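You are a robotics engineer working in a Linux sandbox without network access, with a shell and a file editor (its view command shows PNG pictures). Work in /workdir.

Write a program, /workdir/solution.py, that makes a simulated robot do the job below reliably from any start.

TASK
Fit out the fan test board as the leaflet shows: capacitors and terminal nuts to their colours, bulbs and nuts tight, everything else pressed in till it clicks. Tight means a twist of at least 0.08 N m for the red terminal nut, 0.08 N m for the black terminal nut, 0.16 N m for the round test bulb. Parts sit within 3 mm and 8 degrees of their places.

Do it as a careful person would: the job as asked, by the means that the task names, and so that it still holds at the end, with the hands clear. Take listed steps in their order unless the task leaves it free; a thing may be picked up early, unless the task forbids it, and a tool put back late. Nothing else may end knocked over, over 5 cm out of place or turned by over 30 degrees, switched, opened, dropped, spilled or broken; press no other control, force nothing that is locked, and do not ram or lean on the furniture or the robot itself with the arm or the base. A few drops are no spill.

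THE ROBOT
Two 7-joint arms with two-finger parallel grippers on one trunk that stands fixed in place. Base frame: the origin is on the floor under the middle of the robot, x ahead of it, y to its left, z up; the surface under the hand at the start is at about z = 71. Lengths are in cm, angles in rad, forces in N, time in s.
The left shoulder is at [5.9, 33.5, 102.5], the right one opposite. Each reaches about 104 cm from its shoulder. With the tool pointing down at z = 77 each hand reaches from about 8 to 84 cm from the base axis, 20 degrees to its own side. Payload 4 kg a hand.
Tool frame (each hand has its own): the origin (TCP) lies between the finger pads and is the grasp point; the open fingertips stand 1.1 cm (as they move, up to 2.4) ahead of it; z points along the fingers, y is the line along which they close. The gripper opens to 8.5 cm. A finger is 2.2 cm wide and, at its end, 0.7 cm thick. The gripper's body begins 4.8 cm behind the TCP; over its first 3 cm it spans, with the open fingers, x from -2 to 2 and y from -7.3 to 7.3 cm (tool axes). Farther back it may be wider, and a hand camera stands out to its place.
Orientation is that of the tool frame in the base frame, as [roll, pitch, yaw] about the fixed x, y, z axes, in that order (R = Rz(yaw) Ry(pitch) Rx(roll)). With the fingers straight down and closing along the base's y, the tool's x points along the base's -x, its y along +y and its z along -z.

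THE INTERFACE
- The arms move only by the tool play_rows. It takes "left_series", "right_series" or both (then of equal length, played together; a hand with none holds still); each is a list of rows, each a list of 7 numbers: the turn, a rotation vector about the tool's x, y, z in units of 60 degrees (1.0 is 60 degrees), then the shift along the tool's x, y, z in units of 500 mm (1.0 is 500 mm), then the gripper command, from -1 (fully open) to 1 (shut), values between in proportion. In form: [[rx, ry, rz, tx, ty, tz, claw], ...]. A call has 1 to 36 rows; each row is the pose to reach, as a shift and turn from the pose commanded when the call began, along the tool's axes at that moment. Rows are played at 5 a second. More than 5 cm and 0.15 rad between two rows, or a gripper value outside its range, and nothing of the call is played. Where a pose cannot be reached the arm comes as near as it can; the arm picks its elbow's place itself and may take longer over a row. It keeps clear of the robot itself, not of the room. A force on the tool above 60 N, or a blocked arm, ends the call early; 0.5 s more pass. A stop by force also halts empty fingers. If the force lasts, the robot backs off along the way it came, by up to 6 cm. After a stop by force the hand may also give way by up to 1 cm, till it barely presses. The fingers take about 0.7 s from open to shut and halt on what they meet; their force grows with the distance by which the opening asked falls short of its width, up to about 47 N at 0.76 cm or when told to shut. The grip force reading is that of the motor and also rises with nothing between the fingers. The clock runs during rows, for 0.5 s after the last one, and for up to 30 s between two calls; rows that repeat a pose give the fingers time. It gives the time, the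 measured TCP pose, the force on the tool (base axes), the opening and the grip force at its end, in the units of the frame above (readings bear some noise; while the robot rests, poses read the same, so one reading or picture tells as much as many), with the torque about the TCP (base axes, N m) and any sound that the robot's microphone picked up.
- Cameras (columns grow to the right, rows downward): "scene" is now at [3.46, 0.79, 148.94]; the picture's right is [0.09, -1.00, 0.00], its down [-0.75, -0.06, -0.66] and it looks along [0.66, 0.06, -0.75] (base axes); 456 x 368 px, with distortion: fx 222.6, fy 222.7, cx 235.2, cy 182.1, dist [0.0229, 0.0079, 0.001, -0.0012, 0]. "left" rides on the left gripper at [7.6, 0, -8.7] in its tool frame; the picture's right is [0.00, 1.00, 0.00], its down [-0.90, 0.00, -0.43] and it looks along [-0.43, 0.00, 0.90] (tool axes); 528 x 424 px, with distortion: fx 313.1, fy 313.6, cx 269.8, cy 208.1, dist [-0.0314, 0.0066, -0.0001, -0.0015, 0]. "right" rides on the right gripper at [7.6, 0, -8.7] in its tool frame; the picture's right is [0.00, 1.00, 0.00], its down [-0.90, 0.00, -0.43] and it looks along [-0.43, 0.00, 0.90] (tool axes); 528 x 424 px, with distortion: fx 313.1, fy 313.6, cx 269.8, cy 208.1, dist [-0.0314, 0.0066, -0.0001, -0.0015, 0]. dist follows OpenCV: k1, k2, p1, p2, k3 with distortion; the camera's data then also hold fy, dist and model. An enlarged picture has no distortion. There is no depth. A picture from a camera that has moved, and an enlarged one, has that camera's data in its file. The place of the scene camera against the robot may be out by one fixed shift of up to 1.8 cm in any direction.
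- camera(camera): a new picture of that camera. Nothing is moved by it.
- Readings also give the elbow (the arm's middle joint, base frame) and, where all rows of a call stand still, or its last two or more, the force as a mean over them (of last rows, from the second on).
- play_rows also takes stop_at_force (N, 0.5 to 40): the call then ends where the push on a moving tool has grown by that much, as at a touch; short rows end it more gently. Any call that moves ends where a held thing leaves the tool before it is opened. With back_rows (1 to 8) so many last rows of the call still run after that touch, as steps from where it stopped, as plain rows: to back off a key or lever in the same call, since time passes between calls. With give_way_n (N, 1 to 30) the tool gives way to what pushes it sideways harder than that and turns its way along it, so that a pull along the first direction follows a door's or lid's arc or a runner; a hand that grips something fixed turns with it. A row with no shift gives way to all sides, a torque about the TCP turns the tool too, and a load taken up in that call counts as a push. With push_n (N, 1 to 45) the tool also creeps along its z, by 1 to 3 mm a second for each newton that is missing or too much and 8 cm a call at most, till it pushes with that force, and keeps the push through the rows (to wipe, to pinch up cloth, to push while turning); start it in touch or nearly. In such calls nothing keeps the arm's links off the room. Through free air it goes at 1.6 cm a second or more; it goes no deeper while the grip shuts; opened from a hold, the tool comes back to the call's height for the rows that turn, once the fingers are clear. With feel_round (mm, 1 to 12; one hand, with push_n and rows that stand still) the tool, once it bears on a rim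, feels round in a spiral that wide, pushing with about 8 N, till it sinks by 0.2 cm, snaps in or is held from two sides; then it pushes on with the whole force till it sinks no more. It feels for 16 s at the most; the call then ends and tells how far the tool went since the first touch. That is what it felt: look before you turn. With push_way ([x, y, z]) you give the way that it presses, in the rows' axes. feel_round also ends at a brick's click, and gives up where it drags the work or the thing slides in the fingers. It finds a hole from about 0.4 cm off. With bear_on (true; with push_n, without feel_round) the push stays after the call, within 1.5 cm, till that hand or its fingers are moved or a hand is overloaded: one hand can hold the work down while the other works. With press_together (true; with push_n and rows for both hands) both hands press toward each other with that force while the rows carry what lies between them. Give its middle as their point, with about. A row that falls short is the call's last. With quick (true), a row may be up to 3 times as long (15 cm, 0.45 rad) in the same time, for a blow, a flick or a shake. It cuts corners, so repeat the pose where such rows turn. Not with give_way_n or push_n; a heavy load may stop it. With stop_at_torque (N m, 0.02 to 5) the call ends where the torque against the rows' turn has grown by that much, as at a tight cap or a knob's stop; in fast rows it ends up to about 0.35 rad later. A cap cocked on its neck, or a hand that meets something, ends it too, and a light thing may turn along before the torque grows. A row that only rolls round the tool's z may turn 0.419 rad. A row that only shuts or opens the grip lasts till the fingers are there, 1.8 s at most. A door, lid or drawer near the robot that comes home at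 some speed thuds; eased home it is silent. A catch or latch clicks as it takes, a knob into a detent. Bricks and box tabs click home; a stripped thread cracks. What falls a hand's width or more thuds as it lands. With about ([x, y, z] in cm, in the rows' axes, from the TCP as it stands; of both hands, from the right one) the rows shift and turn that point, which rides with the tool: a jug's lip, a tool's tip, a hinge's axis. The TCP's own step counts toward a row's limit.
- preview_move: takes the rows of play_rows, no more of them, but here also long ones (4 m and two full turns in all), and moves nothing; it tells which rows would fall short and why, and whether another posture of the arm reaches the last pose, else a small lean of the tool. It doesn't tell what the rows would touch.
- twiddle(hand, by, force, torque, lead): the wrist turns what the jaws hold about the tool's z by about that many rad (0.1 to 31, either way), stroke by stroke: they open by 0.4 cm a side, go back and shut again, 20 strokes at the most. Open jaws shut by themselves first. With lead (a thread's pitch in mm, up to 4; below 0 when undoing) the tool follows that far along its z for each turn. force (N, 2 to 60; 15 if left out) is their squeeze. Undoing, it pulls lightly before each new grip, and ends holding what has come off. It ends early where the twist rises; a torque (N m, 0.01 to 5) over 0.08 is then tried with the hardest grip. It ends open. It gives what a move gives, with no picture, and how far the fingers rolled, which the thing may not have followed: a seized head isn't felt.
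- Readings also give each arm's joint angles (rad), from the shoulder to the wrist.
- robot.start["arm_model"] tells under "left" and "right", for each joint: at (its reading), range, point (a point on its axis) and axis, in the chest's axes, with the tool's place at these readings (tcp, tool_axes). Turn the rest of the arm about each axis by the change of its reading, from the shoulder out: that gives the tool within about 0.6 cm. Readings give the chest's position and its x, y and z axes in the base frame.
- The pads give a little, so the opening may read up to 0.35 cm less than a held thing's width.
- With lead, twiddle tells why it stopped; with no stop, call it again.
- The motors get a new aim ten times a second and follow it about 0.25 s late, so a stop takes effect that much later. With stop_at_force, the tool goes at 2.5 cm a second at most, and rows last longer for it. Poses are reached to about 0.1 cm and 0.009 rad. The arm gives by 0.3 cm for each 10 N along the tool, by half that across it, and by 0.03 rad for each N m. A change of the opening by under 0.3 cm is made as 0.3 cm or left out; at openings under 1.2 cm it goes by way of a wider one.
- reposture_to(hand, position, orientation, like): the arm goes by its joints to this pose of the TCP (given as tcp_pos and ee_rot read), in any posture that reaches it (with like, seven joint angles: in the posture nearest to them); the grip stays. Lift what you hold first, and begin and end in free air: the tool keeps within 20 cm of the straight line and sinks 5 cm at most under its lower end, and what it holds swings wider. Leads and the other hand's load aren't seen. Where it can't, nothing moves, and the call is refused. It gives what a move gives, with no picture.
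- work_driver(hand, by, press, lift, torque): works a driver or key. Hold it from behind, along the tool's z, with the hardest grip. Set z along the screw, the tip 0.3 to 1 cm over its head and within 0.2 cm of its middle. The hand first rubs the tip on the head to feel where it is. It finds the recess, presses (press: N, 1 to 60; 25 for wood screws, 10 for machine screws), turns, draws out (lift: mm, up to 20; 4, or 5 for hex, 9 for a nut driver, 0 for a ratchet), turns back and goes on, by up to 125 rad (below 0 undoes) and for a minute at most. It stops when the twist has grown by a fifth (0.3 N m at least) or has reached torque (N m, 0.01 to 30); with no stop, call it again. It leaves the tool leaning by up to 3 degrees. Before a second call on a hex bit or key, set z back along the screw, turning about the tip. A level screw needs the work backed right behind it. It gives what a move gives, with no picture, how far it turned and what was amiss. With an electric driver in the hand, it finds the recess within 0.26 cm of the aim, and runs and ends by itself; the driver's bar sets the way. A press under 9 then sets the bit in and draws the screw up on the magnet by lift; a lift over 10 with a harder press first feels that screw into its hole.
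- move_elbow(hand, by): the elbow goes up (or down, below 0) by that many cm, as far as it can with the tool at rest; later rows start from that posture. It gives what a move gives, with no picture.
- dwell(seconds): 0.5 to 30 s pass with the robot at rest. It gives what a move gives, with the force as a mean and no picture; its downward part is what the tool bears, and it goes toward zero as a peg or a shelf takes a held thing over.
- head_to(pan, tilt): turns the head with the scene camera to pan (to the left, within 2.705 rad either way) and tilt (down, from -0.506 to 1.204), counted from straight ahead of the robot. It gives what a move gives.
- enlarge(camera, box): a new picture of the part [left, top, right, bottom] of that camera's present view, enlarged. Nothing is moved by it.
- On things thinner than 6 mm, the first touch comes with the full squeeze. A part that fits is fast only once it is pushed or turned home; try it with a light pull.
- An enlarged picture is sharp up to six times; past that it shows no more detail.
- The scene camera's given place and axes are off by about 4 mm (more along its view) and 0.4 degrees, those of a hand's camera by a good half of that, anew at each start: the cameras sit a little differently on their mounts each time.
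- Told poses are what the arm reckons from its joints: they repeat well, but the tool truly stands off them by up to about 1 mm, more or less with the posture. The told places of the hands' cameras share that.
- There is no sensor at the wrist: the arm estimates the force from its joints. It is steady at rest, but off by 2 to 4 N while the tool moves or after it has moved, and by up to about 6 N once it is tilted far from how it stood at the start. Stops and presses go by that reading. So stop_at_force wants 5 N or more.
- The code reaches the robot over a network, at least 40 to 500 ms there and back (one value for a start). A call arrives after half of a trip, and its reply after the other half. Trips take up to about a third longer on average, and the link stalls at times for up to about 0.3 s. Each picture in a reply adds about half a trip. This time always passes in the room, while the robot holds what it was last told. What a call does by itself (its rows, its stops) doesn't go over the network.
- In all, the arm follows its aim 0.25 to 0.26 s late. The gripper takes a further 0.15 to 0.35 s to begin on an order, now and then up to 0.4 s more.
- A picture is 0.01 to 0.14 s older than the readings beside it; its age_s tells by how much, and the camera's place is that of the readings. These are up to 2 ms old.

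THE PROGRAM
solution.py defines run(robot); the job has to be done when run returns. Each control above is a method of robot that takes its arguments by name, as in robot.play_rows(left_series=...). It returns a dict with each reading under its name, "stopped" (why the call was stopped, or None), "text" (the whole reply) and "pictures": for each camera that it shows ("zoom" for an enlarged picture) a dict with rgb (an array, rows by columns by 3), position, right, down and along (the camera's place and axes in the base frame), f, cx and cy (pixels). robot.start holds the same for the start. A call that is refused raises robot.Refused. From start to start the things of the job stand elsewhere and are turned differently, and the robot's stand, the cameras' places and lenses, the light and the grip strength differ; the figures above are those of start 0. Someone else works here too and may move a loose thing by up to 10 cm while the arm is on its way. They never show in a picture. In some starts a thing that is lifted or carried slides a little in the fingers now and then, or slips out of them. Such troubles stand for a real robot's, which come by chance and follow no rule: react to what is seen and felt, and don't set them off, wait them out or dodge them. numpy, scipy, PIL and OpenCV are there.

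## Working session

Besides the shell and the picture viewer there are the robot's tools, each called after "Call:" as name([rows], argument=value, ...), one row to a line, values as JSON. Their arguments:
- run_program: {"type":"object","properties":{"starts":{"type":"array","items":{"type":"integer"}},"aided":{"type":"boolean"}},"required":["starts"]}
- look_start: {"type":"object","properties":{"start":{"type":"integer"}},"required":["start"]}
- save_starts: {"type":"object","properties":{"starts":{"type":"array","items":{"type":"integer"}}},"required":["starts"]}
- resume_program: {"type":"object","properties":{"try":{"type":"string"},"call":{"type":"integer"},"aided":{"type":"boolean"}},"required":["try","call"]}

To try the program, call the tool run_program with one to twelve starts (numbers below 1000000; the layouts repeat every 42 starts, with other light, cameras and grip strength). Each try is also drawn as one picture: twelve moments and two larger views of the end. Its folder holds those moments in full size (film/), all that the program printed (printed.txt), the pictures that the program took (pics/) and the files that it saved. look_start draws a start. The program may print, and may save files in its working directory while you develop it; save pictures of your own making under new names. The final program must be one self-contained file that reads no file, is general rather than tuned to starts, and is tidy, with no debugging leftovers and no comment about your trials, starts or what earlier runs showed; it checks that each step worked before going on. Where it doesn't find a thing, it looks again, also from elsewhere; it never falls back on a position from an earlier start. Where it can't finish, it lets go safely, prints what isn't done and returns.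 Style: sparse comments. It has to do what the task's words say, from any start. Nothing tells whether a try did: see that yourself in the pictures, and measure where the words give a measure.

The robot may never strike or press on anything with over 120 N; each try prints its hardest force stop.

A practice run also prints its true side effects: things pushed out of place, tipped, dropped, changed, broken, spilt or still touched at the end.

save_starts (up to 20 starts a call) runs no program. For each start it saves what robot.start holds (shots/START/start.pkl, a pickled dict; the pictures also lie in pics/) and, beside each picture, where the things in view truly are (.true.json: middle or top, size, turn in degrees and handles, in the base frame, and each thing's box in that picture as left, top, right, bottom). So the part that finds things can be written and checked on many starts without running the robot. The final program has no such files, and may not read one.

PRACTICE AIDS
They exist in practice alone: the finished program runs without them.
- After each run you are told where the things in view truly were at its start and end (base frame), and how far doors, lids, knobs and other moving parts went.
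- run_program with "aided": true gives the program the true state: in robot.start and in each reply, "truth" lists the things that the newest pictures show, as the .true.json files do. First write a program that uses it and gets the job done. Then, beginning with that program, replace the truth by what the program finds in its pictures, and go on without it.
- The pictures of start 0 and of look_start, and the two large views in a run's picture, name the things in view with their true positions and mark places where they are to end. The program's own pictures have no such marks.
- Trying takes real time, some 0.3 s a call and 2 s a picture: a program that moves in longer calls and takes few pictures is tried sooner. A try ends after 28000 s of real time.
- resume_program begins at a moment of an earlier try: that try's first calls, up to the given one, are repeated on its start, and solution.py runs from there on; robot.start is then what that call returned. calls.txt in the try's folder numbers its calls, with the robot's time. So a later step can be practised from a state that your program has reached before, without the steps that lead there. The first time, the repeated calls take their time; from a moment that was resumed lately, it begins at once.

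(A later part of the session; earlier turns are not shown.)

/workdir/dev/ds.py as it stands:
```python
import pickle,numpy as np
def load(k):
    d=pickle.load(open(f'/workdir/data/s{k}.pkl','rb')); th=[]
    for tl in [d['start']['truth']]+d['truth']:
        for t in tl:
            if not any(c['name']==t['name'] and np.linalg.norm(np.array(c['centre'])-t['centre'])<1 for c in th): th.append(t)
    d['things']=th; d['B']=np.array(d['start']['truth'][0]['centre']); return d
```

```bash
cd /workdir && cat dev/f_plan.py dev/lib.py tmp/t10.py tmp/surv.py dev/mk.sh
```

```text
# ---------------------------------------------------------------- grasps and routes

@functools.lru_cache(None)
def hand_cloud(width, slack):
    """Points on the hand when its fingers stand slack off a part of this width; the coarsest come first."""
    corners, rest = [], []
    boxes = hand_boxes(width + 2 * slack)
    for k, (size, centre, R) in enumerate(boxes + hand_boxes(width)[0:12:6]):
        finger, pad = k < 12 or k >= len(boxes), k % 6 < 2 and k < 12 or k >= len(boxes)
        half = size / 2 + (0 if pad else 0.15 if finger else 0.5)
        counts = np.ceil(2 * half / (0.45 if pad else 1.1 if finger else 2.6)).astype(int) + 1
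        steps = np.array(list(itertools.product(*[np.linspace(-1, 1, n) for n in counts])))
        outer = (np.abs(steps) == 1).sum(1)
        P = centre + steps * half @ R.T
        shown = (P[:, 2] > -21) & (P[:, 2] > -0.5 if k >= len(boxes) else True)
        corners.append(P[shown & (outer == 3)])
        rest.append(P[shown & (outer < 3) & (outer >= (2 if finger else 1))])
    return np.float32(np.vstack(corners + rest))


def hand_distance(width, P):
    """How far the points, given in the tool frame, keep from the hand."""
    P = np.float32(P)
    P[..., 1] = np.abs(P[..., 1])
    return np.min([(np.abs((P - np.float32(c)) @ np.float32(R)) - np.float32(size / 2)).max(-1).min(-1)
                   for size, c, R in hand_boxes(width)[6:]], 0)


class Relief:
    """A height map of the bench, also grown sideways by some margins."""

    CELL, SIZE = 0.1, np.array([800, 1300])
    MARGINS = ((0.1, 0.12, np.inf), (0.3, 0.2, 1.2), (0.55, 0.25, 0.35))

    def __init__(self, bench, *skip):
        self.corner = bench.origin[:2, 3] - (32, 62)
        self.top = np.full(self.SIZE, bench.table, np.float32)
        for shape, T in bench.things(*skip):
            for planes, corners in zip(shape.hulls, shape.corners):
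                V, n = (apply(T, corners)[:, :2] - self.corner) / self.CELL, planes[:, :3] @ T[:3, :3].T
                low, high = (np.int32(v).clip(0, self.SIZE - 1) for v in (V.min(0), V.max(0) + 2))
                x, y = (self.corner[k] + self.CELL * np.arange(low[k], high[k]) - T[k, 3] for k in (0, 1))
                roof, floor = np.full((2, len(x), len(y)), 999.0) * [[[1]], [[-1]]]
                for (a, b, c), d in zip(n, planes[:, 3]):
                    z = T[2, 3] - (a * x[:, None] + b * y + d) / (c if abs(c) > 1e-4 else 1e-4)
                    np.minimum(roof, z, roof) if c > -1e-4 else np.maximum(floor, z, floor)
                cells = self.top[low[0]:high[0], low[1]:high[1]]
                np.maximum(cells, np.where(roof >= floor, roof, 0), cells, casting="unsafe")
        self.layers = [cv2.dilate(self.top, cv2.getStructuringElement(cv2.MORPH_ELLIPSE, (2 * round(r / self.CELL) + 1,) * 2))
                       for r, _, _ in self.MARGINS]
        self.wide = cv2.dilate(self.top, np.ones((31, 31), np.uint8))

    def cells(self, P):
        i, j = (np.int32((P[..., k] - np.float32(self.corner[k])) / self.CELL + 0.5).clip(0, self.SIZE[k] - 1) for k in (0, 1))
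        return i * int(self.SIZE[1]) + j

    def crowding(self, T, cloud):
        """The cost of how near the cloud comes to things at each pose; infinite if it touches."""
        cost = np.zeros(len(T))
        for k in range(0, len(T), 400):
            P = apply(np.float32(T[k:k + 400]), cloud)
            cells = self.cells(P)
            for layer, (_, above, price) in reversed(list(zip(self.layers, self.MARGINS))):
                cost[k:k + 400][(P[..., 2] < layer.take(cells) + above).any(1)] = price
        return cost

    def lift(self, T, cloud, room=1.5):
        """How far each pose has to rise to pass over everything with room to spare."""
        P = apply(np.float32(T), cloud)
        return (self.wide.take(self.cells(P)) + room - P[..., 2]).max(-1).clip(0)


class Grasps:
    """Tool poses in a part's frame, with the width between the pads and how poor each hold is."""

    def __init__(self, G, width, flaw):
        self.G, self.width, self.flaw = (np.array(a, float) for a in (G, width, flaw))

    def __getitem__(self, k):
        return Grasps(self.G[k], self.width[k], self.flaw[k])

    def __len__(self):
        return len(self.G)


# Per pair of faces: closing axis, width, height of their middle, half extents, least share under the pads, flaw.
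JAWS = {"rocker": [(EX, 4.0, 1.3, (0, 1.05, 1.25), 0, 0), (EY, 2.2, 1.3, (1.95, 0, 1.25), 0, 0),
                   (EZ, 3.1, 1.55, (1.0, 0.8, 0), 0.6, 2.5)],
        "regulator": [(EX, 4.0, 1.3, (0, 2.15, 1.25), 0, 0), (EY, 4.4, 1.3, (1.95, 0, 1.25), 0, 0)],
        "knob": [(EY, 2.54, 0.85, (0, 0, 0.75), 0.5, 0), (EZ, 1.8, 0.9, (0.8, 0.8, 0), 0.5, 1)],
        "lens": [(EY, 1.7, 1.5, (0, 0, 0.5), 0.6, 0), (EY, 1.2, 0.5, (0, 0, 0.4), 0.6, 0.3)],
        "capacitor": [(EY, 2.4, 2.2, (0, 0, 2.2), 0.2, 0), (EZ, 4.6, 2.3, (0.8, 0.8, 0), 0.6, 1)],
        "fuse": [(EX, 4.6, 0.7, (0, 0.7, 0.4), 0.6, 0), (EY, 2.0, 0.7, (2.0, 0, 0.4), 0.3, 0),
                 (EY, 1.2, 1.75, (1.4, 0, 0.35), 0.45, 0.6), (EZ, 3.5, 0.65, (1.1, 0.3, 0), 0.8, 3.5)],
        "link": [(EX, 3.2, 1.1, (0, 0.45, 0.85), 0.45, 0), (EY, 1.4, 1.1, (1.35, 0, 0.85), 0.25, 0),
                 (EZ, 3.5, 0.45, (1.0, 0.3, 0), 0.9, 3.5)],
        "nut": [(EY, 2.44, 0.8, (0, 0, 0.8), 0.45, 0), (EZ, 1.6, 0.8, (0.8, 0.8, 0), 0.5, 1)],
        "bulb": [(EY, 4.5, 5.35, (0.7, 0, 0.7), 1, 0), (EY, 2.6, 1.4, (0, 0, 0.9), 0.6, 0)]}


@functools.lru_cache(None)
def grasps_of(family):
    shape, found = next(k.shape for k in KINDS.values() if k.family == family), []
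    for axis, width, height, half, least, flaw in JAWS[family]:
        patch = np.unique(np.array(list(itertools.product(np.linspace(-1, 1, 13), repeat=3))) * half, axis=0)
        tip, own = fingertip(width), []
        fingers = np.array(list(itertools.product(np.linspace(-1.2, 1.2, 9), (width / 2, -width / 2),
                                                  tip + 0.1 - np.arange(0, 4, 0.3))))
        fingers = np.vstack([fingers, hand_cloud(width, 0.0)[:120]])
        for a in np.arange(0, 360, 15) * DEG:
            R = frame(about(axis, a) @ (EX if axis is EZ else -EZ), axis)
            u, _, v = (patch @ R).T
            for depth, aside in itertools.product((0.6, 0.85, 1.1, 1.4, 1.8, 2.3), (0, 0.45, 0.9, 1.35, -0.45, -0.9, -1.35)):
                within = np.abs(u - aside) < 1.06
                front = v[within].min(initial=9) + depth
                under = within & (v < front)
                if under.mean() >= max(least, 0.01) and front < v.max() + 0.9:
                    G = pose(R, height * EZ + R @ (aside, 0, front - tip))
                    if shape.distance(apply(G, fingers)).min() > -0.04:
                        own.append((G, np.hypot(u[under].std(), v[under].std()),
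                                    0.3 * abs(u[under].mean() - aside) + 0.1 * abs(aside) + 0.15 / (front - v[under].mean())))
        firmest = min(0.7, max(o[1] for o in own))
        found += [(G, width, flaw + off + 2 * max(0, 1 - firm / firmest) ** 2) for G, firm, off in own]
    return Grasps(*zip(*found))


class Step:
    """A move with a part: what to do, by which arm, with which grasp, where; and the cost of its whole route."""

    def __init__(self, cost=np.inf, action=None, arm=None, grasp=None, T=None, slack=0.5, route=""):
        self.cost, self.action, self.arm, self.grasp, self.T, self.slack = cost, action, arm, grasp, T, slack
        self.route = route

    def __lt__(self, other):
        return self.cost < other.cost


GAZE = np.array([-0.43, 0, 0.903])
HANDOVER, SET_DOWN = 2.2, 2.6


def straight_up(T):
    """The way out from between a tool's fingers that is nearest to upward."""
    y = T[..., :3, 1]
    return unit(EZ - y * y[..., 2:])


def hold_costs(arm, relief, poses, grasps, lean=50, care=1.0, slacks=(0.5, 0.28)):
    """The cost of each grasp on the part at each pose, and the slack that the fingers may have there."""
    T = poses[:, None] @ grasps.G
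    tilt, slant = np.arccos(-T[..., 2, 2].clip(-1, 1)) / DEG, np.arccos(-(T[..., 2, :3] @ GAZE).clip(-1, 1)) / DEG
    cost = grasps.flaw + care * (0.6 * (tilt / 40) ** 2 + 0.5 * ((slant - 40).clip(0) / 25) ** 2) + 4 * T[..., 2, 1] ** 2
    cost[(tilt > lean) | (np.abs(T[..., 2, 1]) > 0.55)] = np.inf
    slack, use = np.zeros(cost.shape), np.isfinite(cost)
    if use.any():
        strain = arm.link.solve(T[use])[1]
        cost[use] += np.where(strain < 0.85, 1.3 * strain ** 2, np.inf)
    for width in np.unique(grasps.width):
        use = np.isfinite(cost) & (grasps.width == width)
        U, crowd, room = T[use], np.full(use.sum(), np.inf), np.zeros(use.sum())
        for k, s in enumerate(slacks):
            cloud, todo = hand_cloud(width, s), np.nonzero(crowd > 0.7 * k)[0]
            todo = todo[np.isfinite(relief.crowding(U[todo], cloud[:160]))]
            price = relief.crowding(U[todo], cloud) + 0.7 * k
            aslant = np.abs(U[todo, 2, 1]) > 0.1
            above = U[todo[aslant]]
            above[:, :3, 3] += 1.2 * straight_up(above)
            price[aslant] += relief.crowding(above, cloud)
            better = price < crowd[todo]
            crowd[todo[better]], room[todo[better]] = price[better], s
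        cost[use] += crowd
        slack[use] = room
    return cost, slack


def relay(kind, givers, giving, takers, taking):
    """The cheapest way to pass the part between two hands: the cost, the giver's index and the taker's grasp."""
    twins = kind.twins[::6] if kind.round else kind.twins
    i, j = (np.argsort(c)[:n][np.isfinite(np.sort(c)[:n])] for c, n in ((giving, 90), (taking, 90)))
    i, j, k = (a.ravel() for a in np.meshgrid(i, j, np.arange(len(twins))))
    offset = inv(givers.G[i]) @ twins[k] @ takers.G[j]
    apart = np.arccos(offset[:, 2, 2].clip(-1, 1)) / DEG
    bound = giving[i] + taking[j] + HANDOVER + ((apart - 115) / 70) ** 2
    order = np.array([n for n in np.argsort(bound) if apart[n] > 74], int)
    best = np.inf, None, None
    for batch in np.split(order, np.arange(250, len(order), 250)):
        if not len(batch) or bound[batch[0]] > best[0] - 0.1:
            break
        for a, b in set(zip(givers.width[i[batch]], takers.width[j[batch]])):
            n, cloud = batch[(givers.width[i[batch]] == a) & (takers.width[j[batch]] == b)], hand_cloud(b, 0.45)
            n = n[hand_distance(a, apply(offset[n], cloud[:160])) > 0.2][:40]
            if len(n):
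                room = hand_distance(a, apply(offset[n], cloud))
                cost = np.where(room > 0.2, bound[n] + 3 * (0.6 - room).clip(0), np.inf)
                m = n[cost.argmin()]
                if cost.min() < best[0]:
                    best = cost.min(), i[m], Grasps(twins[k[m]] @ takers.G[j[m]], b, takers.flaw[j[m]])
    return best


class Planner:
    """Finds the cheapest route for a part: straight in, through the other hand, or by way of a free spot."""

    def __init__(self, arms, bench, part, job):
        self.arms, self.bench, self.kind, self.job = arms, bench, part.kind, job
        self.relief, self.grasps = Relief(bench, part), grasps_of(part.kind.family)
        self.ends = {}

    def other(self, arm):
        return self.arms[self.arms[0] is arm]

    def seating(self, arm, grasps):
        """The cost of fitting the part with each grasp, and the best of the poses that come to the same."""
        poses, family = self.bench.board @ self.job.seat @ self.kind.twins, self.kind.family
        cost = hold_costs(arm, self.relief, poses, grasps, 9 if family == "nut" else 47, 2.0, (0.35,))[0]
        pinch = grasps.G[:, :3, 3] + grasps.G[:, :3, 2] * (fingertip(grasps.width) - 0.7)[:, None]
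        cost += grasps.flaw + 0.8 * np.linalg.norm(pinch[:, :2], axis=1)
        if family in ("nut", "bulb"):
            ahead = np.mean([np.roll(cost, k, 0).clip(None, 12) for k in range(7)], 0)
            cost = np.where(np.isfinite(np.roll(cost, 3, 0)), (cost + ahead) / 2, np.inf)
        return cost.min(0), poses[cost.argmin(0)]

    def free_spots(self):
        """Level places with nothing near, the handiest first."""
        spots = [apply(self.bench.board, np.array([-6.8, -2.5, 0]))]
        spots += [apply(self.bench.origin, np.array([x, y, 0])) for y in (0, -5, 5, -10, 10, -23, 23, -30, 30)
                  for x in ((-15.3,) if abs(y) < 15 else (-12, -6, 0))]
        for spot in spots:
            heights = self.relief.top.take(self.relief.cells(grid(spot, self.kind.shape.reach + 0.7, 0.15)))
            if np.ptp(heights) < 0.1:
                yield np.array([*spot[:2], heights.max()])

    def resting(self, rest):
        """The part in this rest at the handiest free spot, in twelve turns."""
        spot, shape = next(self.free_spots(), None), self.kind.shape
        if spot is None:
            return np.zeros((0, 4, 4))
        R = yaws(30) @ rest
        return pose(R, spot + EZ * ((shape.middle - shape.points) @ rest[2]).max() - R @ shape.middle)

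    def seat_costs(self):
        return {arm: self.seating(arm, self.grasps)[0] for arm in self.arms}

    def stands(self):
        """Where the part may be stood upright, and the cost of going on from there."""
        poses = self.resting(UPRIGHT)[:12 * (self.kind.family in ("rocker", "regulator", "knob", "capacitor", "nut"))]
        onward = np.full(len(poses), np.inf)
        for arm in self.arms:
            good = np.argsort(self.seat_costs[arm])[:40]
            cost = hold_costs(arm, self.relief, poses, self.grasps[good], slacks=(0.5,))[0] + self.seat_costs[arm][good]
            onward = np.minimum(onward, cost.min(1))
        return poses, SET_DOWN + (np.minimum(onward, np.roll(onward, 6)) if not self.kind.round else
                                  np.full(len(poses), onward.min(initial=np.inf)))

    def standing(self, arm, grasps):
        poses, onward = self.stands
        if not len(poses):
            return np.full(len(grasps), np.inf), np.zeros((len(grasps), 4, 4))
        cost = hold_costs(arm, self.relief, poses, grasps, 47, 1.5, (0.5,))[0] + onward[:, None]
        return cost.min(0), poses[cost.argmin(0)]

    def ending(self, arm):
        """For each grasp, the cost of going on without another handover."""
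        if arm not in self.ends:
            cost = self.seat_costs[arm].copy()
            if cost.min() > SET_DOWN + self.seat_costs[self.other(arm)].min() - 1:
                firm = np.nonzero(self.grasps.flaw < 0.8)[0]
                cost[firm] = np.minimum(cost[firm], self.standing(arm, self.grasps[firm])[0])
            self.ends[arm] = cost
        return self.ends[arm]

    def onward(self, arm, grasps, costs):
        """Of these grasps at these costs, the one with the cheapest route: its index and the step that follows."""
        other = self.other(arm)
        cost, poses = self.seating(arm, grasps)
        k = (cost + costs).argmin()
        best = Step(cost[k] + costs[k], "insert", arm, grasps[k], poses[k], route="insert"), k
        if best[0].cost > costs.min() + SET_DOWN + 0.5:
            cost, poses = self.standing(arm, grasps)
            k = (cost + costs).argmin()
            best = min(best, (Step(cost[k] + costs[k], "set down", arm, grasps[k], poses[k], route="stand"), k))
        if best[0].cost > costs.min() + HANDOVER + 0.5:
            cost, k, taken = relay(self.kind, grasps, costs, self.grasps, self.ending(other))
            best = min(best, (Step(cost, "hand over", other, taken, route="hand"), k))
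        if best[0].cost > costs.min() + 2 * HANDOVER + self.ending(arm).min() + 1.5:
            level = np.round(self.grasps.G[:, 2, 2], 2)
            middle = [np.where((level == z) & (self.grasps.width == w), self.grasps.flaw, np.inf).argmin()
                      for z in (1, 0.87, 0.5, 0) for w in np.unique(self.grasps.width)]
            for m in set(middle):
                between_hands = self.grasps[[m]]
                cost, k, taken = relay(self.kind, grasps, costs, between_hands, between_hands.flaw)
                if cost + HANDOVER < best[0].cost:
                    cost = relay(self.kind, between_hands, np.array([cost]), self.grasps, self.ending(arm))[0]
                    best = min(best, (Step(cost, "hand over", other, taken, route="hand2"), k))
        return best

    def picks(self, arm, T):
        """The ways for an arm to take the part where it lies."""
        if self.kind.round and abs(T[2, 2]) < 0.995:
            T = pose(frame(T[:3, 2], np.cross(EZ, T[:3, 2])), T[:3, 3])
        poses = T @ self.kind.twins
        cost, slack = hold_costs(arm, self.relief, poses, self.grasps)
        twin = cost.argmin(0)
        cost, slack = cost.min(0), slack[twin, np.arange(len(twin))]
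        use = np.argsort(cost)[:min(150, np.isfinite(cost).sum())]
        return self.grasps[use], cost[use], poses[twin[use]], slack[use]

    def from_rest(self, T):
        best = Step()
        for arm in self.arms:
            grasps, costs, poses, slack = self.picks(arm, T)
            if len(costs) and costs.min() < best.cost:
                step, k = self.onward(arm, grasps, costs)
                if step < best:
                    best = Step(step.cost, "pick", arm, grasps[k], poses[k], slack[k], step.route)
        return best

    def meeting(self, giver, held, taker, taken):
        """Where to hold the part so that the other hand can take it."""
        zs = held.G[:3, 2], taken.G[:3, 2]
        own = frame(zs[0] - zs[1], zs[0] + zs[1] + 1e-3 * held.G[:3, 0])
        lines = [about(EZ, a * DEG) @ about(EX, b * DEG) @ EY * -giver.link.side for a in (-30, 0, 30) for b in (-20, 0, 20)]
        R = (np.array([frame(line, -EZ) for line in lines])[:, None] @ yaws(20)).reshape(-1, 3, 3) @ own.T
        R = R[np.maximum(R[:, 2] @ zs[0], R[:, 2] @ zs[1]) < 0.15]
        spots = apply(self.bench.origin, np.array([(x, y, 4) for x in (-9, -2) for y in (-23, -11, 0, 11, 23)]))
        T = pose(R, spots[:, None] - R @ self.kind.shape.middle).reshape(-1, 4, 4)
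        hands = (giver, held, (0, 7)), (taker, taken, (0, 13))

        def strain(T):
            worst = np.array([arm.link.solve(T @ g.G @ shift(z=-back))[1] for arm, g, backs in hands for back in backs])
            return np.where(worst.max(0) < 0.85, (worst ** 2).sum(0), np.inf)

        T = T[np.argsort(strain(T))[:200]]
        T[:, 2, 3] += np.max([self.relief.lift(T @ g.G @ shift(z=-back), hand_cloud(float(g.width), 0.5))
                              for _, g, backs in hands for back in backs], 0)
        centre = apply(T, self.kind.shape.middle[None])[:, 0]
        below = self.relief.top.take(self.relief.cells(centre))
        cost = strain(T) + 0.06 * (centre[:, 2] - below) + 0.4 * (below > self.bench.table + 3)
        return T[cost.argmin()] if np.isfinite(cost.min()) else None


class Job:
    """A place on the board: which kind goes there, its pose when home, and its height when it first meets the rim."""

    def __init__(self, name, x, y, home, rim):
        self.kind, self.seat, self.rim = KINDS[name], shift(x, y, home), rim
        self.part, self.done = None, False


def jobs():
    """The steps of the leaflet, in order."""
    return [*[Job("rocker", 0, y, -1.1, 0) for y in BAYS], Job("regulator", 0, 11.2, -1.1, 0),
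            Job("knob", 0, 11.2, 1.6, 2.7), Job("lens", 0, 5, -1.0, 0),
            *[Job(c + " capacitor", ROW, y, 0, 1.4) for c, y in zip(RING_COLOURS, BAYS)],
            *[Job("fuse", -ROW, y, 1.4, 2.5) for y in FUSE_BAYS], *[Job("link", -ROW, y, 0, 1.3) for y in BAYS[:2]],
            *[Job(c + " nut", -ROW, y, 0.7, 2.1) for c, y in zip(("red", "black"), BAYS[2:])],
            *[Job("bulb", ROW, y, 0.8, 2.95) for y in SOCKETS]]
import sys; sys.path.insert(0,'/workdir/dev')
import os
for _f in os.environ.get('PARTS','a_geom b_models c_vision d_arm e_bench f_plan').split():
    exec(compile(open(f'/workdir/dev/{_f}.py').read(),_f,'exec'))
from mont import mont
from ds import load
import time,pickle
def draw(v,items,sc=1,crop=None,others=(),cols=None):
    im=np.clip(v.rgb[...,::-1],0,255).astype('u1'); o=np.zeros(2)
    if crop is not None:
        c,r=crop; u=v.project(np.array(c)); px=int(r*v.f/np.linalg.norm(c-v.eye)); o=np.round(u-px); im=cv2.warpAffine(im,np.float32([[1,0,-o[0]],[0,1,-o[1]]]),(2*px,2*px)); sc=sc/(2*px)
    im=cv2.resize(im,None,fx=sc,fy=sc,interpolation=cv2.INTER_CUBIC).copy()
    for k,(sh,T) in enumerate(items):
        seen=open_edges(sh,T,v,in_line(sh,T,v,others),1); P,M,role,_=sh.contour(apply(inv(T),v.eye))
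        for q,r in zip(v.project(apply(T,P[seen]))-o,role[seen]):
            cv2.circle(im,(int((q[0]+.5)*sc*16-8),int((q[1]+.5)*sc*16-8)),14,cols[k] if cols else [0,(255,255,0),(0,255,255),(0,255,0)][r],-1,cv2.LINE_AA,4)
    return im
def eul(T): return Rotation.from_matrix(T[:3,:3]).as_euler('xyz',degrees=True).round(1)
np.set_printoptions(suppress=True,precision=2,linewidth=170)
def calibrated(k,zoom=False):
    D=load(k); B=shift(*D['B'][:2],75.5); BS=board_shape(); out={}
    for side in('right','left'):
        vs=[View(w['pics'][0]) for w in D['views'] if w['side']==side]; T0=vs[0].T
        T=fit(BS,B,vs,(.5,.4,.3,.2,.15,.1),belief((1,1,.05),(.002,.002,.1)),mount=belief(.2,.004),every=2)
        E=inv(T0)@vs[0].T
        cols=[]
        for v in vs:
            P=apply(T,BS.skin[BS.skin[:,6]==COLOURS.index('plate'),:3]); uv=v.project(P); cols.append(v.sample(uv[v.shows(uv)&(uv[:,1]<250)]) if (v.shows(uv)&(uv[:,1]<250)).any() else np.zeros((0,3)))
        c=np.median(np.log(np.vstack(cols)+1)-np.log(np.vstack(cols)+1).mean(1,keepdims=True),0); bal=np.exp(np.array([-0.045,0,0.043])-c)
        out[side]=[]
        for w in D['views']:
            if w['side']==side:
                for p in (w['pics'][1:] if zoom else w['pics'][:1]):
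                    out[side].append(View(p,told_pose(p)@E,bal,[(hand_shape(8.5),w['T'])] if 'hand_shape' in globals() else []))
        out[side+'B']=T
    return D,out
NAMES={'white rocker module':'rocker','cream regulator module':'regulator','black regulator knob':'knob','red neon lens':'lens','porcelain fuse carrier':'fuse','black shorting link':'link','red terminal nut':'red nut','black terminal nut':'black nut','round test bulb':'bulb',**{c+' test capacitor':c+' capacitor' for c in RING_COLOURS}}
ALL=[n for n in KINDS for _ in range(dict(rocker=4,fuse=3,link=2,bulb=2).get(n,1))]
exec(open('/workdir/dev/lib.py').read())
class A:
    def __init__(s,D,side): s.side=side; s.link=Linkage(D['start']['arm_model'][side],np.array(D['start']['chest position']))
def tilt(T): return int(angle(T[:3,2],-EZ)/DEG+.5)
t=time.time(); print({f:len(grasps_of(f)) for f in JAWS},time.time()-t,len(hand_cloud(2.,.5)))
for k in map(int,sys.argv[1:]):
    D=load(k); d=pickle.load(open(f'/workdir/data/b{k}.pkl','rb')); b=Bench(ALL); b.board=b.origin=d['board']; b.mats=d['mats']; arms=[A(D,'left'),A(D,'right')]; t=time.time(); out=[]
    for p,T in zip(b.parts,d['T']): p.T=T
    for job in jobs():
        c=[p for p in b.loose() if p.kind is job.kind]
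        if not c: continue
        c.sort(key=lambda p:-min([np.linalg.norm(p.centre-q.centre) for q in b.loose() if q is not p]+[9]))
        for p in c:
            pl=Planner(arms,b,p,job); s=pl.from_rest(p.T)
            if s.action: break
        txt=f'{job.kind.name[:4]}[{s.cost:.1f}]'
        for n in range(8):
            if not s.action: txt+='FAIL'; break
            if s.action=='pick': arm,g=s.arm,s.grasp; txt+=f' {arm.side[0].upper()}{tilt(s.T@g.G)}'+('*' if s.slack<.4 else '')
            elif s.action=='hand over':
                M=pl.meeting(arm,g,s.arm,s.grasp); txt+=f' h{angle(g.G[:3,2],s.grasp.G[:3,2])/DEG:.0f}'+('NOMEET' if M is None else ''); arm,g=s.arm,s.grasp
            elif s.action=='set down': txt+=f' s{tilt(s.T@g.G)}'; s=pl.from_rest(s.T); continue
            else: txt+=f' i{tilt(s.T@g.G)}'; break
            s=pl.onward(arm,Grasps([g.G],[g.width],[g.flaw]),np.zeros(1))[0]
            if not np.isfinite(s.cost): s=Step()
        p.bay=job.seat; out.append(txt)
    print(k,D['B'][:2],f'{time.time()-t:.0f}s',' | '.join(out),flush=True)

import pickle,sys,os,time
FLIP=np.diag([1.,-1,-1])
class Arm:
    def __init__(s,robot,side,state):
        s.robot,s.side,s.state=robot,side,state
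        s.link=Linkage(robot.start['arm_model'][side],np.array(robot.start['chest position']))
        p=robot.start['pictures'][side]
        s.mount=inv(s.T)@pose(turn(rotvec(np.stack([p['right'],p['down'],p['along']],1))),p['position'])
        s.claw=-1.
    @property
    def T(s): return pose(Rotation.from_euler('xyz',s.state[s.side+'_ee_rot']).as_matrix(),s.state[s.side+'_tcp_pos'])
    @property
    def q(s): return np.array(s.state[s.side+'_joint angles'])
    def play(s,poses):
        for i in range(0,len(poses),36):
            st=inv(s.T)@np.array(poses[i:i+36])
            rows=np.c_[rotvec(st[:,:3,:3])/(np.pi/3),st[:,:3,3]/50,np.full(len(st),s.claw)]
            r=s.robot.play_rows(**{s.side+'_series':rows.tolist()}); s.state.update(r)
            ex={k:v for k,v in r.items() if 'reach' in k}
            if r['stopped'] or ex: print(s.side,r['stopped'],ex); break
    def travel(s,goal):
        A=s.T; tilt=rotvec(swing(A[:3,2],goal[:3,2])); tw=rotvec(A[:3,:3].T@turn(-tilt)@goal[:3,:3])[2]
        best=None
        for twist in (tw,tw-np.sign(tw)*2*np.pi):
            n=int(max(1,np.ceil(np.hypot(np.linalg.norm(tilt),twist)/0.135),np.ceil(gap(A,goal)[0]/4.5)))
            t=np.arange(n+1)/n
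            P=pose(turn(t[:,None]*tilt)@A[:3,:3]@about(EZ,t*twist),A[:3,3]+t[:,None]*(goal[:3,3]-A[:3,3]))
            q7=np.unwrap(np.r_[s.q[6],s.link.solve(P)[0][:,6]])
            if best is None or abs(q7[-1])<best[0]: best=abs(q7[-1]),P[1:]
        s.play(best[1])
    def viewpoint(s,eye,target,prefer):
        R=swing(EZ,unit(target-eye))@about(EZ,np.arange(36)*10*DEG)@swing([0,-0.25,1],EZ)
        tools=pose(R,eye)@inv(s.mount); st=s.link.solve(tools)[1]
        k=(st*2+np.arccos((tools[:,:3,0]@prefer[:,0]).clip(-1,1))+10*(st>0.9)).argmin()
        return tools[k],st[k]
def run(robot):
    sys.stdout=open('log.txt','w',buffering=1); print(os.cpu_count(),os.uname(),os.getcwd(),time.time())
    state=dict(robot.start); L,R=Arm(robot,'left',state),Arm(robot,'right',state)
    B=np.array([t for t in robot.start['truth'] if 'board' in t['name']][0]['centre']); B[2]=71
    data={'start':robot.start,'views':[],'truth':[]}
    def keep(arm,tag,zoom=True):
        r=robot.camera(camera=arm.side); data['truth'].append(r['truth'])
        pics=[r['pictures'][arm.side]]
        if zoom: pics+=[robot.enlarge(camera=arm.side,box=b)['pictures']['zoom'] for b in([0,0,290,240],[238,0,528,240])]
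        data['views'].append(dict(side=arm.side,tag=tag,T=arm.T,q=arm.q,pics=pics,t=state['time']))
    def go(arm,e,t,roll=0,h=37):
        T,st=arm.viewpoint(B+[*e,h],B+[*t,0],about(EZ,roll*DEG)@FLIP); arm.travel(T)
        print(arm.side,e,t,'strain',st.round(2),'gap',np.round(gap(arm.T,T),3),arm.q,arm.link.solve(T)[0][0].round(2),state['time'])
        keep(arm,(e,t,roll))
    L.travel(pose(FLIP,[38,46,100]))
    for e,t,roll in [((-20,-30),(-9,-30),0),((-4,-42),(-7,-32),0),((3,-40),(11,-32),0),((-8,-32),(11,-30),0),((1,-20),(10,-28),0),((1,-26),(-7,-28),0),((-12,-12),(-11,-18),0),((-8,-8),(0,0),70),((-8,-2),(0,0),-70)]: go(R,e,t,roll)
    R.travel(pose(FLIP,[38,-46,100]))
    data['scene']=robot.enlarge(camera='scene',box=[130,70,360,255])['pictures']['zoom']
    R.travel(pose(turn([0,-1.1,0])@FLIP,[45,-64,112])); robot.head_to(pan=1.15,tilt=0.85); robot.camera(camera='scene'); robot.camera(camera='right')
    for e,t,roll in [((-20,30),(-9,30),0),((-4,42),(-7,32),0),((1,26),(-7,28),0),((-10,24),(4,28),0),((-12,12),(-11,18),0),((-8,8),(0,0),-70),((-8,2),(0,0),70)]: go(L,e,t,roll)
    pickle.dump(data,open('survey.pkl','wb')); print(time.time())
#!/bin/bash
# usage: mk.sh file... -> solution.py
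cd /workdir; cat "$@" > solution.py; python3 -m py_compile solution.py && wc -l solution.py
```

```bash
cd /workdir && (python3 tmp/t10.py 0 1 2 3 4 5 6 7 8 9 > tmp/o1.txt 2>&1 & python3 tmp/t10.py 10 11 12 13 14 15 16 17 18 19 > tmp/o2.txt 2>&1; wait); cat tmp/o1.txt tmp/o2.txt | sed 's/ | /|/g'
```

```text
{'rocker': 2182, 'regulator': 2016, 'knob': 826, 'lens': 477, 'capacitor': 1030, 'fuse': 1049, 'link': 1110, 'nut': 850, 'bulb': 195} 1.86647367477417 923
0 [60.5 -1. ] 8s rock[3.4] R19 h105 i0|rock[3.4] R1 h90 i0|rock[3.7] R1 h90 i0|rock[0.8] R0 i0|regu[1.0] R1 i0|knob[1.2] L24 i0|lens[5.9] R3* h90 i0|whit[5.9] R15 h75 i15|yell[4.0] R1 h90 i15|blue[4.4] R4 h90 i15|gree[6.9] R15 h116 i30|fuse[4.4] L28 h120 i0|fuse[1.4] L1 i0|fuse[1.4] L1 i0|link[3.4] L0 h90 i0|link[3.4] R17 h105 i0|red [1.1] L0 i0|blac[1.1] L1 i0|bulb[0.5] L5 i0|bulb[3.3] L30 i45
1 [70.5  4. ] 6s rock[3.7] R2 h90 i15|rock[4.0] R2 h90 i15|rock[3.9] L4 h90 i0|rock[4.5] R1 h90 i15|regu[1.0] L18 i0|knob[3.0] R30 i30|lens[4.9] R2 h90 i0|whit[4.1] L47 i30|yell[4.4] R1 h120 i30|blue[9.3] R30 h116 i30|gree[5.7] R42 i45|fuse[4.1] L6 h104 i15|fuse[4.1] L1 h90 i15|fuse[4.5] L1 h90 i15|link[3.4] L2 h90 i0|link[inf]FAIL|red [1.2] L0 i0|blac[3.5] L2 i0|bulb[1.1] L13 i15|bulb[3.3] R30 h104 i15
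2 [55.5  9. ] 9s rock[3.0] R1 h90 i0|rock[0.8] R0 i0|rock[0.8] L0 i0|rock[4.0] L19 h90 i0|regu[0.8] L3 i0|knob[0.7] L1 i0|lens[6.1] R11 h75 i0|whit[4.6] R2 h90 i0|yell[3.3] R0 h90 i0|blue[3.3] R15 h105 i0|gree[3.3] R4 h90 i0|fuse[1.4] L0 i0|fuse[3.5] L7 h105 i0|fuse[1.4] L1 i0|link[3.4] L13 h105 i0|link[6.0] L15* h105 i0|red [1.1] L1 i0|blac[1.5] L1 i0|bulb[0.4] L4 i0|bulb[0.4] L2 i0
3 [70.5 -1. ] 5s rock[3.7] R2 h90 i15|rock[4.0] R1 h90 i15|rock[3.6] L28 h120 i0|rock[5.2] R1 h90 i30|regu[0.9] L12 i0|knob[1.7] R14 i15|lens[6.3] R13 h90 i15|whit[7.2] R30 h116 i30|yell[4.4] R3 h120 i30|blue[4.8] R14 h116 i30|gree[inf]FAIL|fuse[3.6] L0 h90 i0|fuse[4.4] R14 h75 i0|fuse[1.4] L2 i0|link[4.1] L4 h90 i0|link[3.4] L3 h90 i0|red [1.4] R2 i0|blac[4.8] L1 s0 R0 i0|bulb[1.6] L28 i30|bulb[1.0] L8 i15
4 [70.5 -1. ] 5s rock[3.7] R3 h90 i15|rock[4.2] R1 h90 i15|rock[4.7] R15 h104 i15|rock[5.0] L30 h75 i15|regu[1.5] L15 i15|knob[1.7] R14 i15|lens[5.6] R3 h90 i0|whit[5.4] R29 h90 i30|yell[5.7] R28 h90 i30|blue[5.2] R19 h103 i30|gree[5.7] R42 i45|fuse[1.4] L1 i0|fuse[1.4] L2 i0|fuse[4.1] L1 h90 i15|link[3.4] L3 h90 i0|link[1.2] L13 i15|red [1.4] R1 i0|blac[4.8] L1 s0 R0 i0|bulb[1.5] L27 i30|bulb[6.4] L14 h90 h105 i15
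5 [65.5  9. ] 6s rock[3.0] R2 h90 i0|rock[3.4] R2 h90 i0|rock[3.4] L0 h90 i0|rock[3.5] L2 h90 i0|regu[1.0] L19 i0|knob[1.0] L2 i0|lens[4.8] R1 h90 i0|whit[inf]FAIL|yell[3.8] R15 h104 i15|blue[3.6] R17 h104 i15|gree[5.1] R16 h103 i30|fuse[3.7] R1 h90 i0|fuse[4.0] L3 h104 i15|fuse[9.9] L15 h105 i15|link[0.6] L2 i0|link[0.6] L2 i0|red [1.1] L1 i0|blac[1.1] L1 i0|bulb[0.7] L11 i15|bulb[3.3] R20 h90 i0
6 [65.5 -6. ] 6s rock[3.7] R1 h90 i15|rock[3.8] L6 h75 i0|rock[4.5] R1 h90 i15|rock[4.9] R1 h90 i30|regu[1.5] R14 i15|knob[1.5] R1 i0|lens[5.8] R12 h75 i0|whit[5.0] R2 h105 i15|yell[7.1] R15 h111 i30|blue[4.6] R13 h105 i30|gree[5.7] R11 h105 i30|fuse[1.4] L1 i0|fuse[5.1] L14 h105 i0|fuse[3.9] L1 h90 i0|link[4.9] L12 h105 i0|link[3.4] L4 h90 i0|red [2.0] L1 i0|blac[2.0] R1 i0|bulb[0.8] L12 i15
7 [ 55.5 -11. ] 5s rock[3.0] R3 h90 i0|rock[3.7] R3 h90 i0|rock[4.1] R2 h90 i15|rock[4.3] R13 h90 i15|regu[0.8] R2 i0|knob[0.7] L1 i0|lens[4.8] R0 h90 i0|whit[3.7] R10 h90 i15|yell[3.7] R13 h90 i15|blue[4.0] R17 h104 i15|gree[4.2] R16 h103 i30|fuse[1.4] L0 i0|fuse[3.7] R3 h90 i0|fuse[inf]FAIL|link[3.4] R3 h90 i0|link[4.6] R9 h105 i0|red [1.4] R1 i0|blac[1.7] R2 i0|bulb[0.6] L8 i0|bulb[0.4] L4 i0
8 [55.5 -6. ] 6s rock[3.1] R3 h90 i0|rock[3.4] R2 h90 i0|rock[3.6] R5 h90 i0|rock[3.7] L30 h120 i0|regu[1.5] R13 i15|knob[1.7] R3 i0|lens[5.2] R1 h90 i0|whit[5.3] R17* h105 i0|yell[4.0] R12 h90 i15|blue[3.6] R13 h104 i15|gree[6.9] R3 h75 i15|fuse[1.4] L2 i0|fuse[1.4] L0 i0|fuse[1.4] L1 i0|link[0.6] L2 i0|link[3.9] L5 h90 i0|red [1.1] R1 i0|blac[1.4] R2 i0|bulb[0.4] L4 i0|bulb[0.4] L5 i0
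9 [65.5 -1. ] 7s rock[3.5] R16 h90 i0|rock[3.6] L13 h90 i0|rock[3.4] L14 h105 i0|rock[4.0] L33 h120 i0|regu[1.5] L15 i15|knob[1.5] R15 i15|lens[4.8] R1 h90 i0|whit[3.9] R14 h104 i15|yell[6.0] R2 h75 i15|blue[4.4] R3 h120 i30|gree[4.6] R13 h105 i30|fuse[3.5] L1 h90 i0|fuse[1.4] L1 i0|fuse[1.5] L1 i0|link[3.8] L2 h90 i0|link[3.4] L5 h90 i0|red [1.5] L2 i0|blac[3.1] R22 i0|bulb[0.7] L10 i15|bulb[0.8] L12 i15
{'rocker': 2182, 'regulator': 2016, 'knob': 826, 'lens': 477, 'capacitor': 1030, 'fuse': 1049, 'link': 1110, 'nut': 850, 'bulb': 195} 1.6891062259674072 923
10 [ 70.5 -11. ] 7s rock[4.5] R7 h116 i30|rock[4.9] R1 h90 i30|rock[6.8] R44 i45|rock[6.3] R1 h90 s15 R0 i0|regu[1.5] R13 i15|knob[1.5] R13 i15|lens[6.0] R12 h90 i15|whit[7.0] R30 h116 i30|yell[6.6] R45 i45|blue[8.2] R19 h101 i45|gree[8.7] R30 h116 s30 R15 i15|fuse[1.7] L2 i0|fuse[3.5] L4 h105 i0|fuse[1.4] L2 i0|link[4.2] L1 h90 i0|link[7.6] L8 h90 i0|red [4.8] L1 s0 R0 i0|blac[1.4] R0 i0|bulb[2.5] R35 i30|bulb[2.6] L27 i30
11 [55.5 -1. ] 8s rock[3.2] R2 h90 i0|rock[3.7] R16 h75 i0|rock[3.4] R3 h90 i0|rock[3.6] R1 h90 i0|regu[0.8] L1 i0|knob[0.7] R1 i0|lens[5.2] R1 h90 i0|whit[3.2] R14 h105 i0|yell[0.4] R0 i0|blue[6.3] R3 h103 i15|gree[3.9] R13 h90 i15|fuse[1.4] L1 i0|fuse[1.4] L1 i0|fuse[4.1] L1 h90 i0|link[7.4] L1 h90 i0|link[4.8] R4 h90 i0|red [1.4] L1 i0|blac[1.4] R0 i0|bulb[0.4] L6 i0|bulb[2.5] L46 i30
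12 [70.5  9. ] 6s rock[3.5] R14 h90 i0|rock[3.9] R13 h90 i15|rock[4.0] R2 h90 i15|rock[4.0] R1 h90 i15|regu[1.5] L15 i15|knob[0.7] L2 i0|lens[4.8] R1 h90 i0|whit[4.2] R16 h104 i15|yell[4.1] R18 h104 i15|blue[6.6] R42 i45|gree[4.5] R17 h103 i30|fuse[1.4] L0 i0|fuse[7.3] L10* h90 i15|fuse[1.4] L3 i0|link[4.4] L5 h90 i0|link[3.9] L5 h90 i0|red [1.1] L1 i0|blac[1.2] L1 i0|bulb[0.8] L14 i15|bulb[3.3] R30 h104 i15
13 [70.5 -1. ] 5s rock[3.6] R13 h104 i15|rock[3.8] L2 h90 i0|rock[4.6] R1 h90 i15|rock[5.1] R1 h90 i30|regu[1.5] L14 i15|knob[1.6] R15 i15|lens[5.9] R2 h90 i0|whit[4.2] R17 h103 i30|yell[6.1] R18 h103 i30|blue[6.0] R29 h90 i30|gree[5.8] R20 h116 i30|fuse[3.5] L1 h90 i0|fuse[4.4] L7 h105 i0|fuse[1.4] L1 i0|link[3.7] L2 h90 i0|link[0.8] L3 i0|red [4.8] L0 i0|blac[4.9] L1 s0 R0 i0|bulb[1.5] L24 i30|bulb[3.3] R8 h105 i15
14 [60.5 -1. ] 8s rock[3.2] R2 h90 i0|rock[3.4] R2 h90 i0|rock[3.7] R4 h90 i0|rock[3.9] R13 h90 i15|regu[1.0] R2 i0|knob[0.9] R0 i0|lens[6.1] R12 h75 i0|whit[3.6] R15 h104 i15|yell[4.4] R14 h90 i15|blue[3.7] R13 h90 i15|gree[6.5] R18 h103 i30|fuse[8.9] L13 h90 i0|fuse[1.4] L1 i0|fuse[4.2] L19 h90 i0|link[0.6] L2 i0|link[5.7] L6* h90 i0|red [1.1] L0 i0|blac[2.3] R4 i0|bulb[0.5] L3 i0|bulb[0.4] L5 i0
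15 [70.5 -6. ] 5s rock[3.7] R2 h90 i15|rock[4.8] R3 h90 i15|rock[5.0] R1 h90 i30|rock[5.6] R1 h90 i30|regu[1.5] L16 i15|knob[1.5] R14 i15|lens[6.3] R9 h90 i15|whit[4.7] R21 h105 i30|yell[4.7] R14 h103 i30|blue[1.0] R15 i15|gree[5.1] R43 i45|fuse[4.1] L20 h105 i0|fuse[3.6] L2 h90 i0|fuse[3.9] L2 h90 i0|link[0.9] L2 i0|link[1.1] L17 i15|red [4.8] L0 s0 R0 i0|blac[1.3] R2 i0|bulb[5.5] L26 h90 i30|bulb[inf]FAIL
16 [65.5 -1. ] 5s rock[3.1] R1 h90 i0|rock[4.0] R2 h90 i15|rock[3.7] L15 h75 i0|rock[3.7] L7 h90 i0|regu[0.9] L11 i0|knob[1.5] R14 i15|lens[7.0] R12 h75 i0|whit[3.6] R16 h104 i15|yell[5.3] R30 h90 i30|blue[3.3] R47 i30|gree[5.1] R14 h105 i30|fuse[3.7] L11 h105 i0|fuse[5.4] L31 h135 i0|fuse[inf]FAIL|link[3.5] L7 h90 i0|link[3.4] L2 h90 i0|red [1.4] L1 i0|blac[1.6] R24 i0|bulb[0.7] L9 i15|bulb[0.8] L13 i15
17 [70.5 -6. ] 6s rock[3.7] R0 h90 i15|rock[4.9] R3 h90 i15|rock[4.9] L29 h75 i15|rock[4.8] L46 h135 i0|regu[2.1] L22 i15|knob[1.5] R15 i15|lens[inf]FAIL|whit[4.5] R14 h105 i30|yell[5.7] R13 h103 i30|blue[9.8] R30 h128 i45|gree[7.4] R27 h105 i45|fuse[7.1] L2 h90 i0|fuse[1.4] L2 i0|fuse[3.9] R14 h105 i0|link[4.2] L4 h90 i0|link[1.1] L11 i15|red [4.9] L2 s0 R0 i0|blac[1.4] R3 i0|bulb[1.6] L27 i30|bulb[3.9] L27 i45
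18 [70.5  9. ] 8s rock[1.8] R15 i15|rock[4.0] R15 h90 i15|rock[4.0] R15 h104 i15|rock[4.0] R1 h90 i15|regu[0.9] L10 i0|knob[1.5] L15 i15|lens[4.8] R0 h90 i0|whit[5.2] R45 i45|yell[3.9] R12 h104 i15|blue[8.3] R30 h116 i30|gree[5.7] R32 h116 i30|fuse[1.4] L1 i0|fuse[4.9] L3 h90 i15|fuse[7.4] L1 h90 h180 i0|link[3.9] R14 h75 i0|link[3.4] L8 h90 i0|red [1.1] L1 i0|blac[1.1] L1 i0|bulb[0.7] L11 i15|bulb[0.9] L13 i15
19 [60.5  4. ] 7s rock[3.0] R2 h90 i0|rock[3.4] R2 h90 i0|rock[3.4] R2 h90 i0|rock[0.8] R0 i0|regu[0.8] L3 i0|knob[1.0] L3 i0|lens[5.8] R13 h75 i0|whit[3.3] R0 h90 i0|yell[5.8] R2 h75 i15|blue[4.1] R2 h90 i15|gree[3.9] R14 h90 i15|fuse[3.5] L0 h90 i0|fuse[3.8] L3 h105 i0|fuse[3.7] L2 h90 i0|link[3.4] L1 h90 i0|link[0.8] L3 i0|red [1.4] R3 i0|blac[1.4] L0 i0|bulb[0.4] L6 i0|bulb[0.4] L3 i0
```

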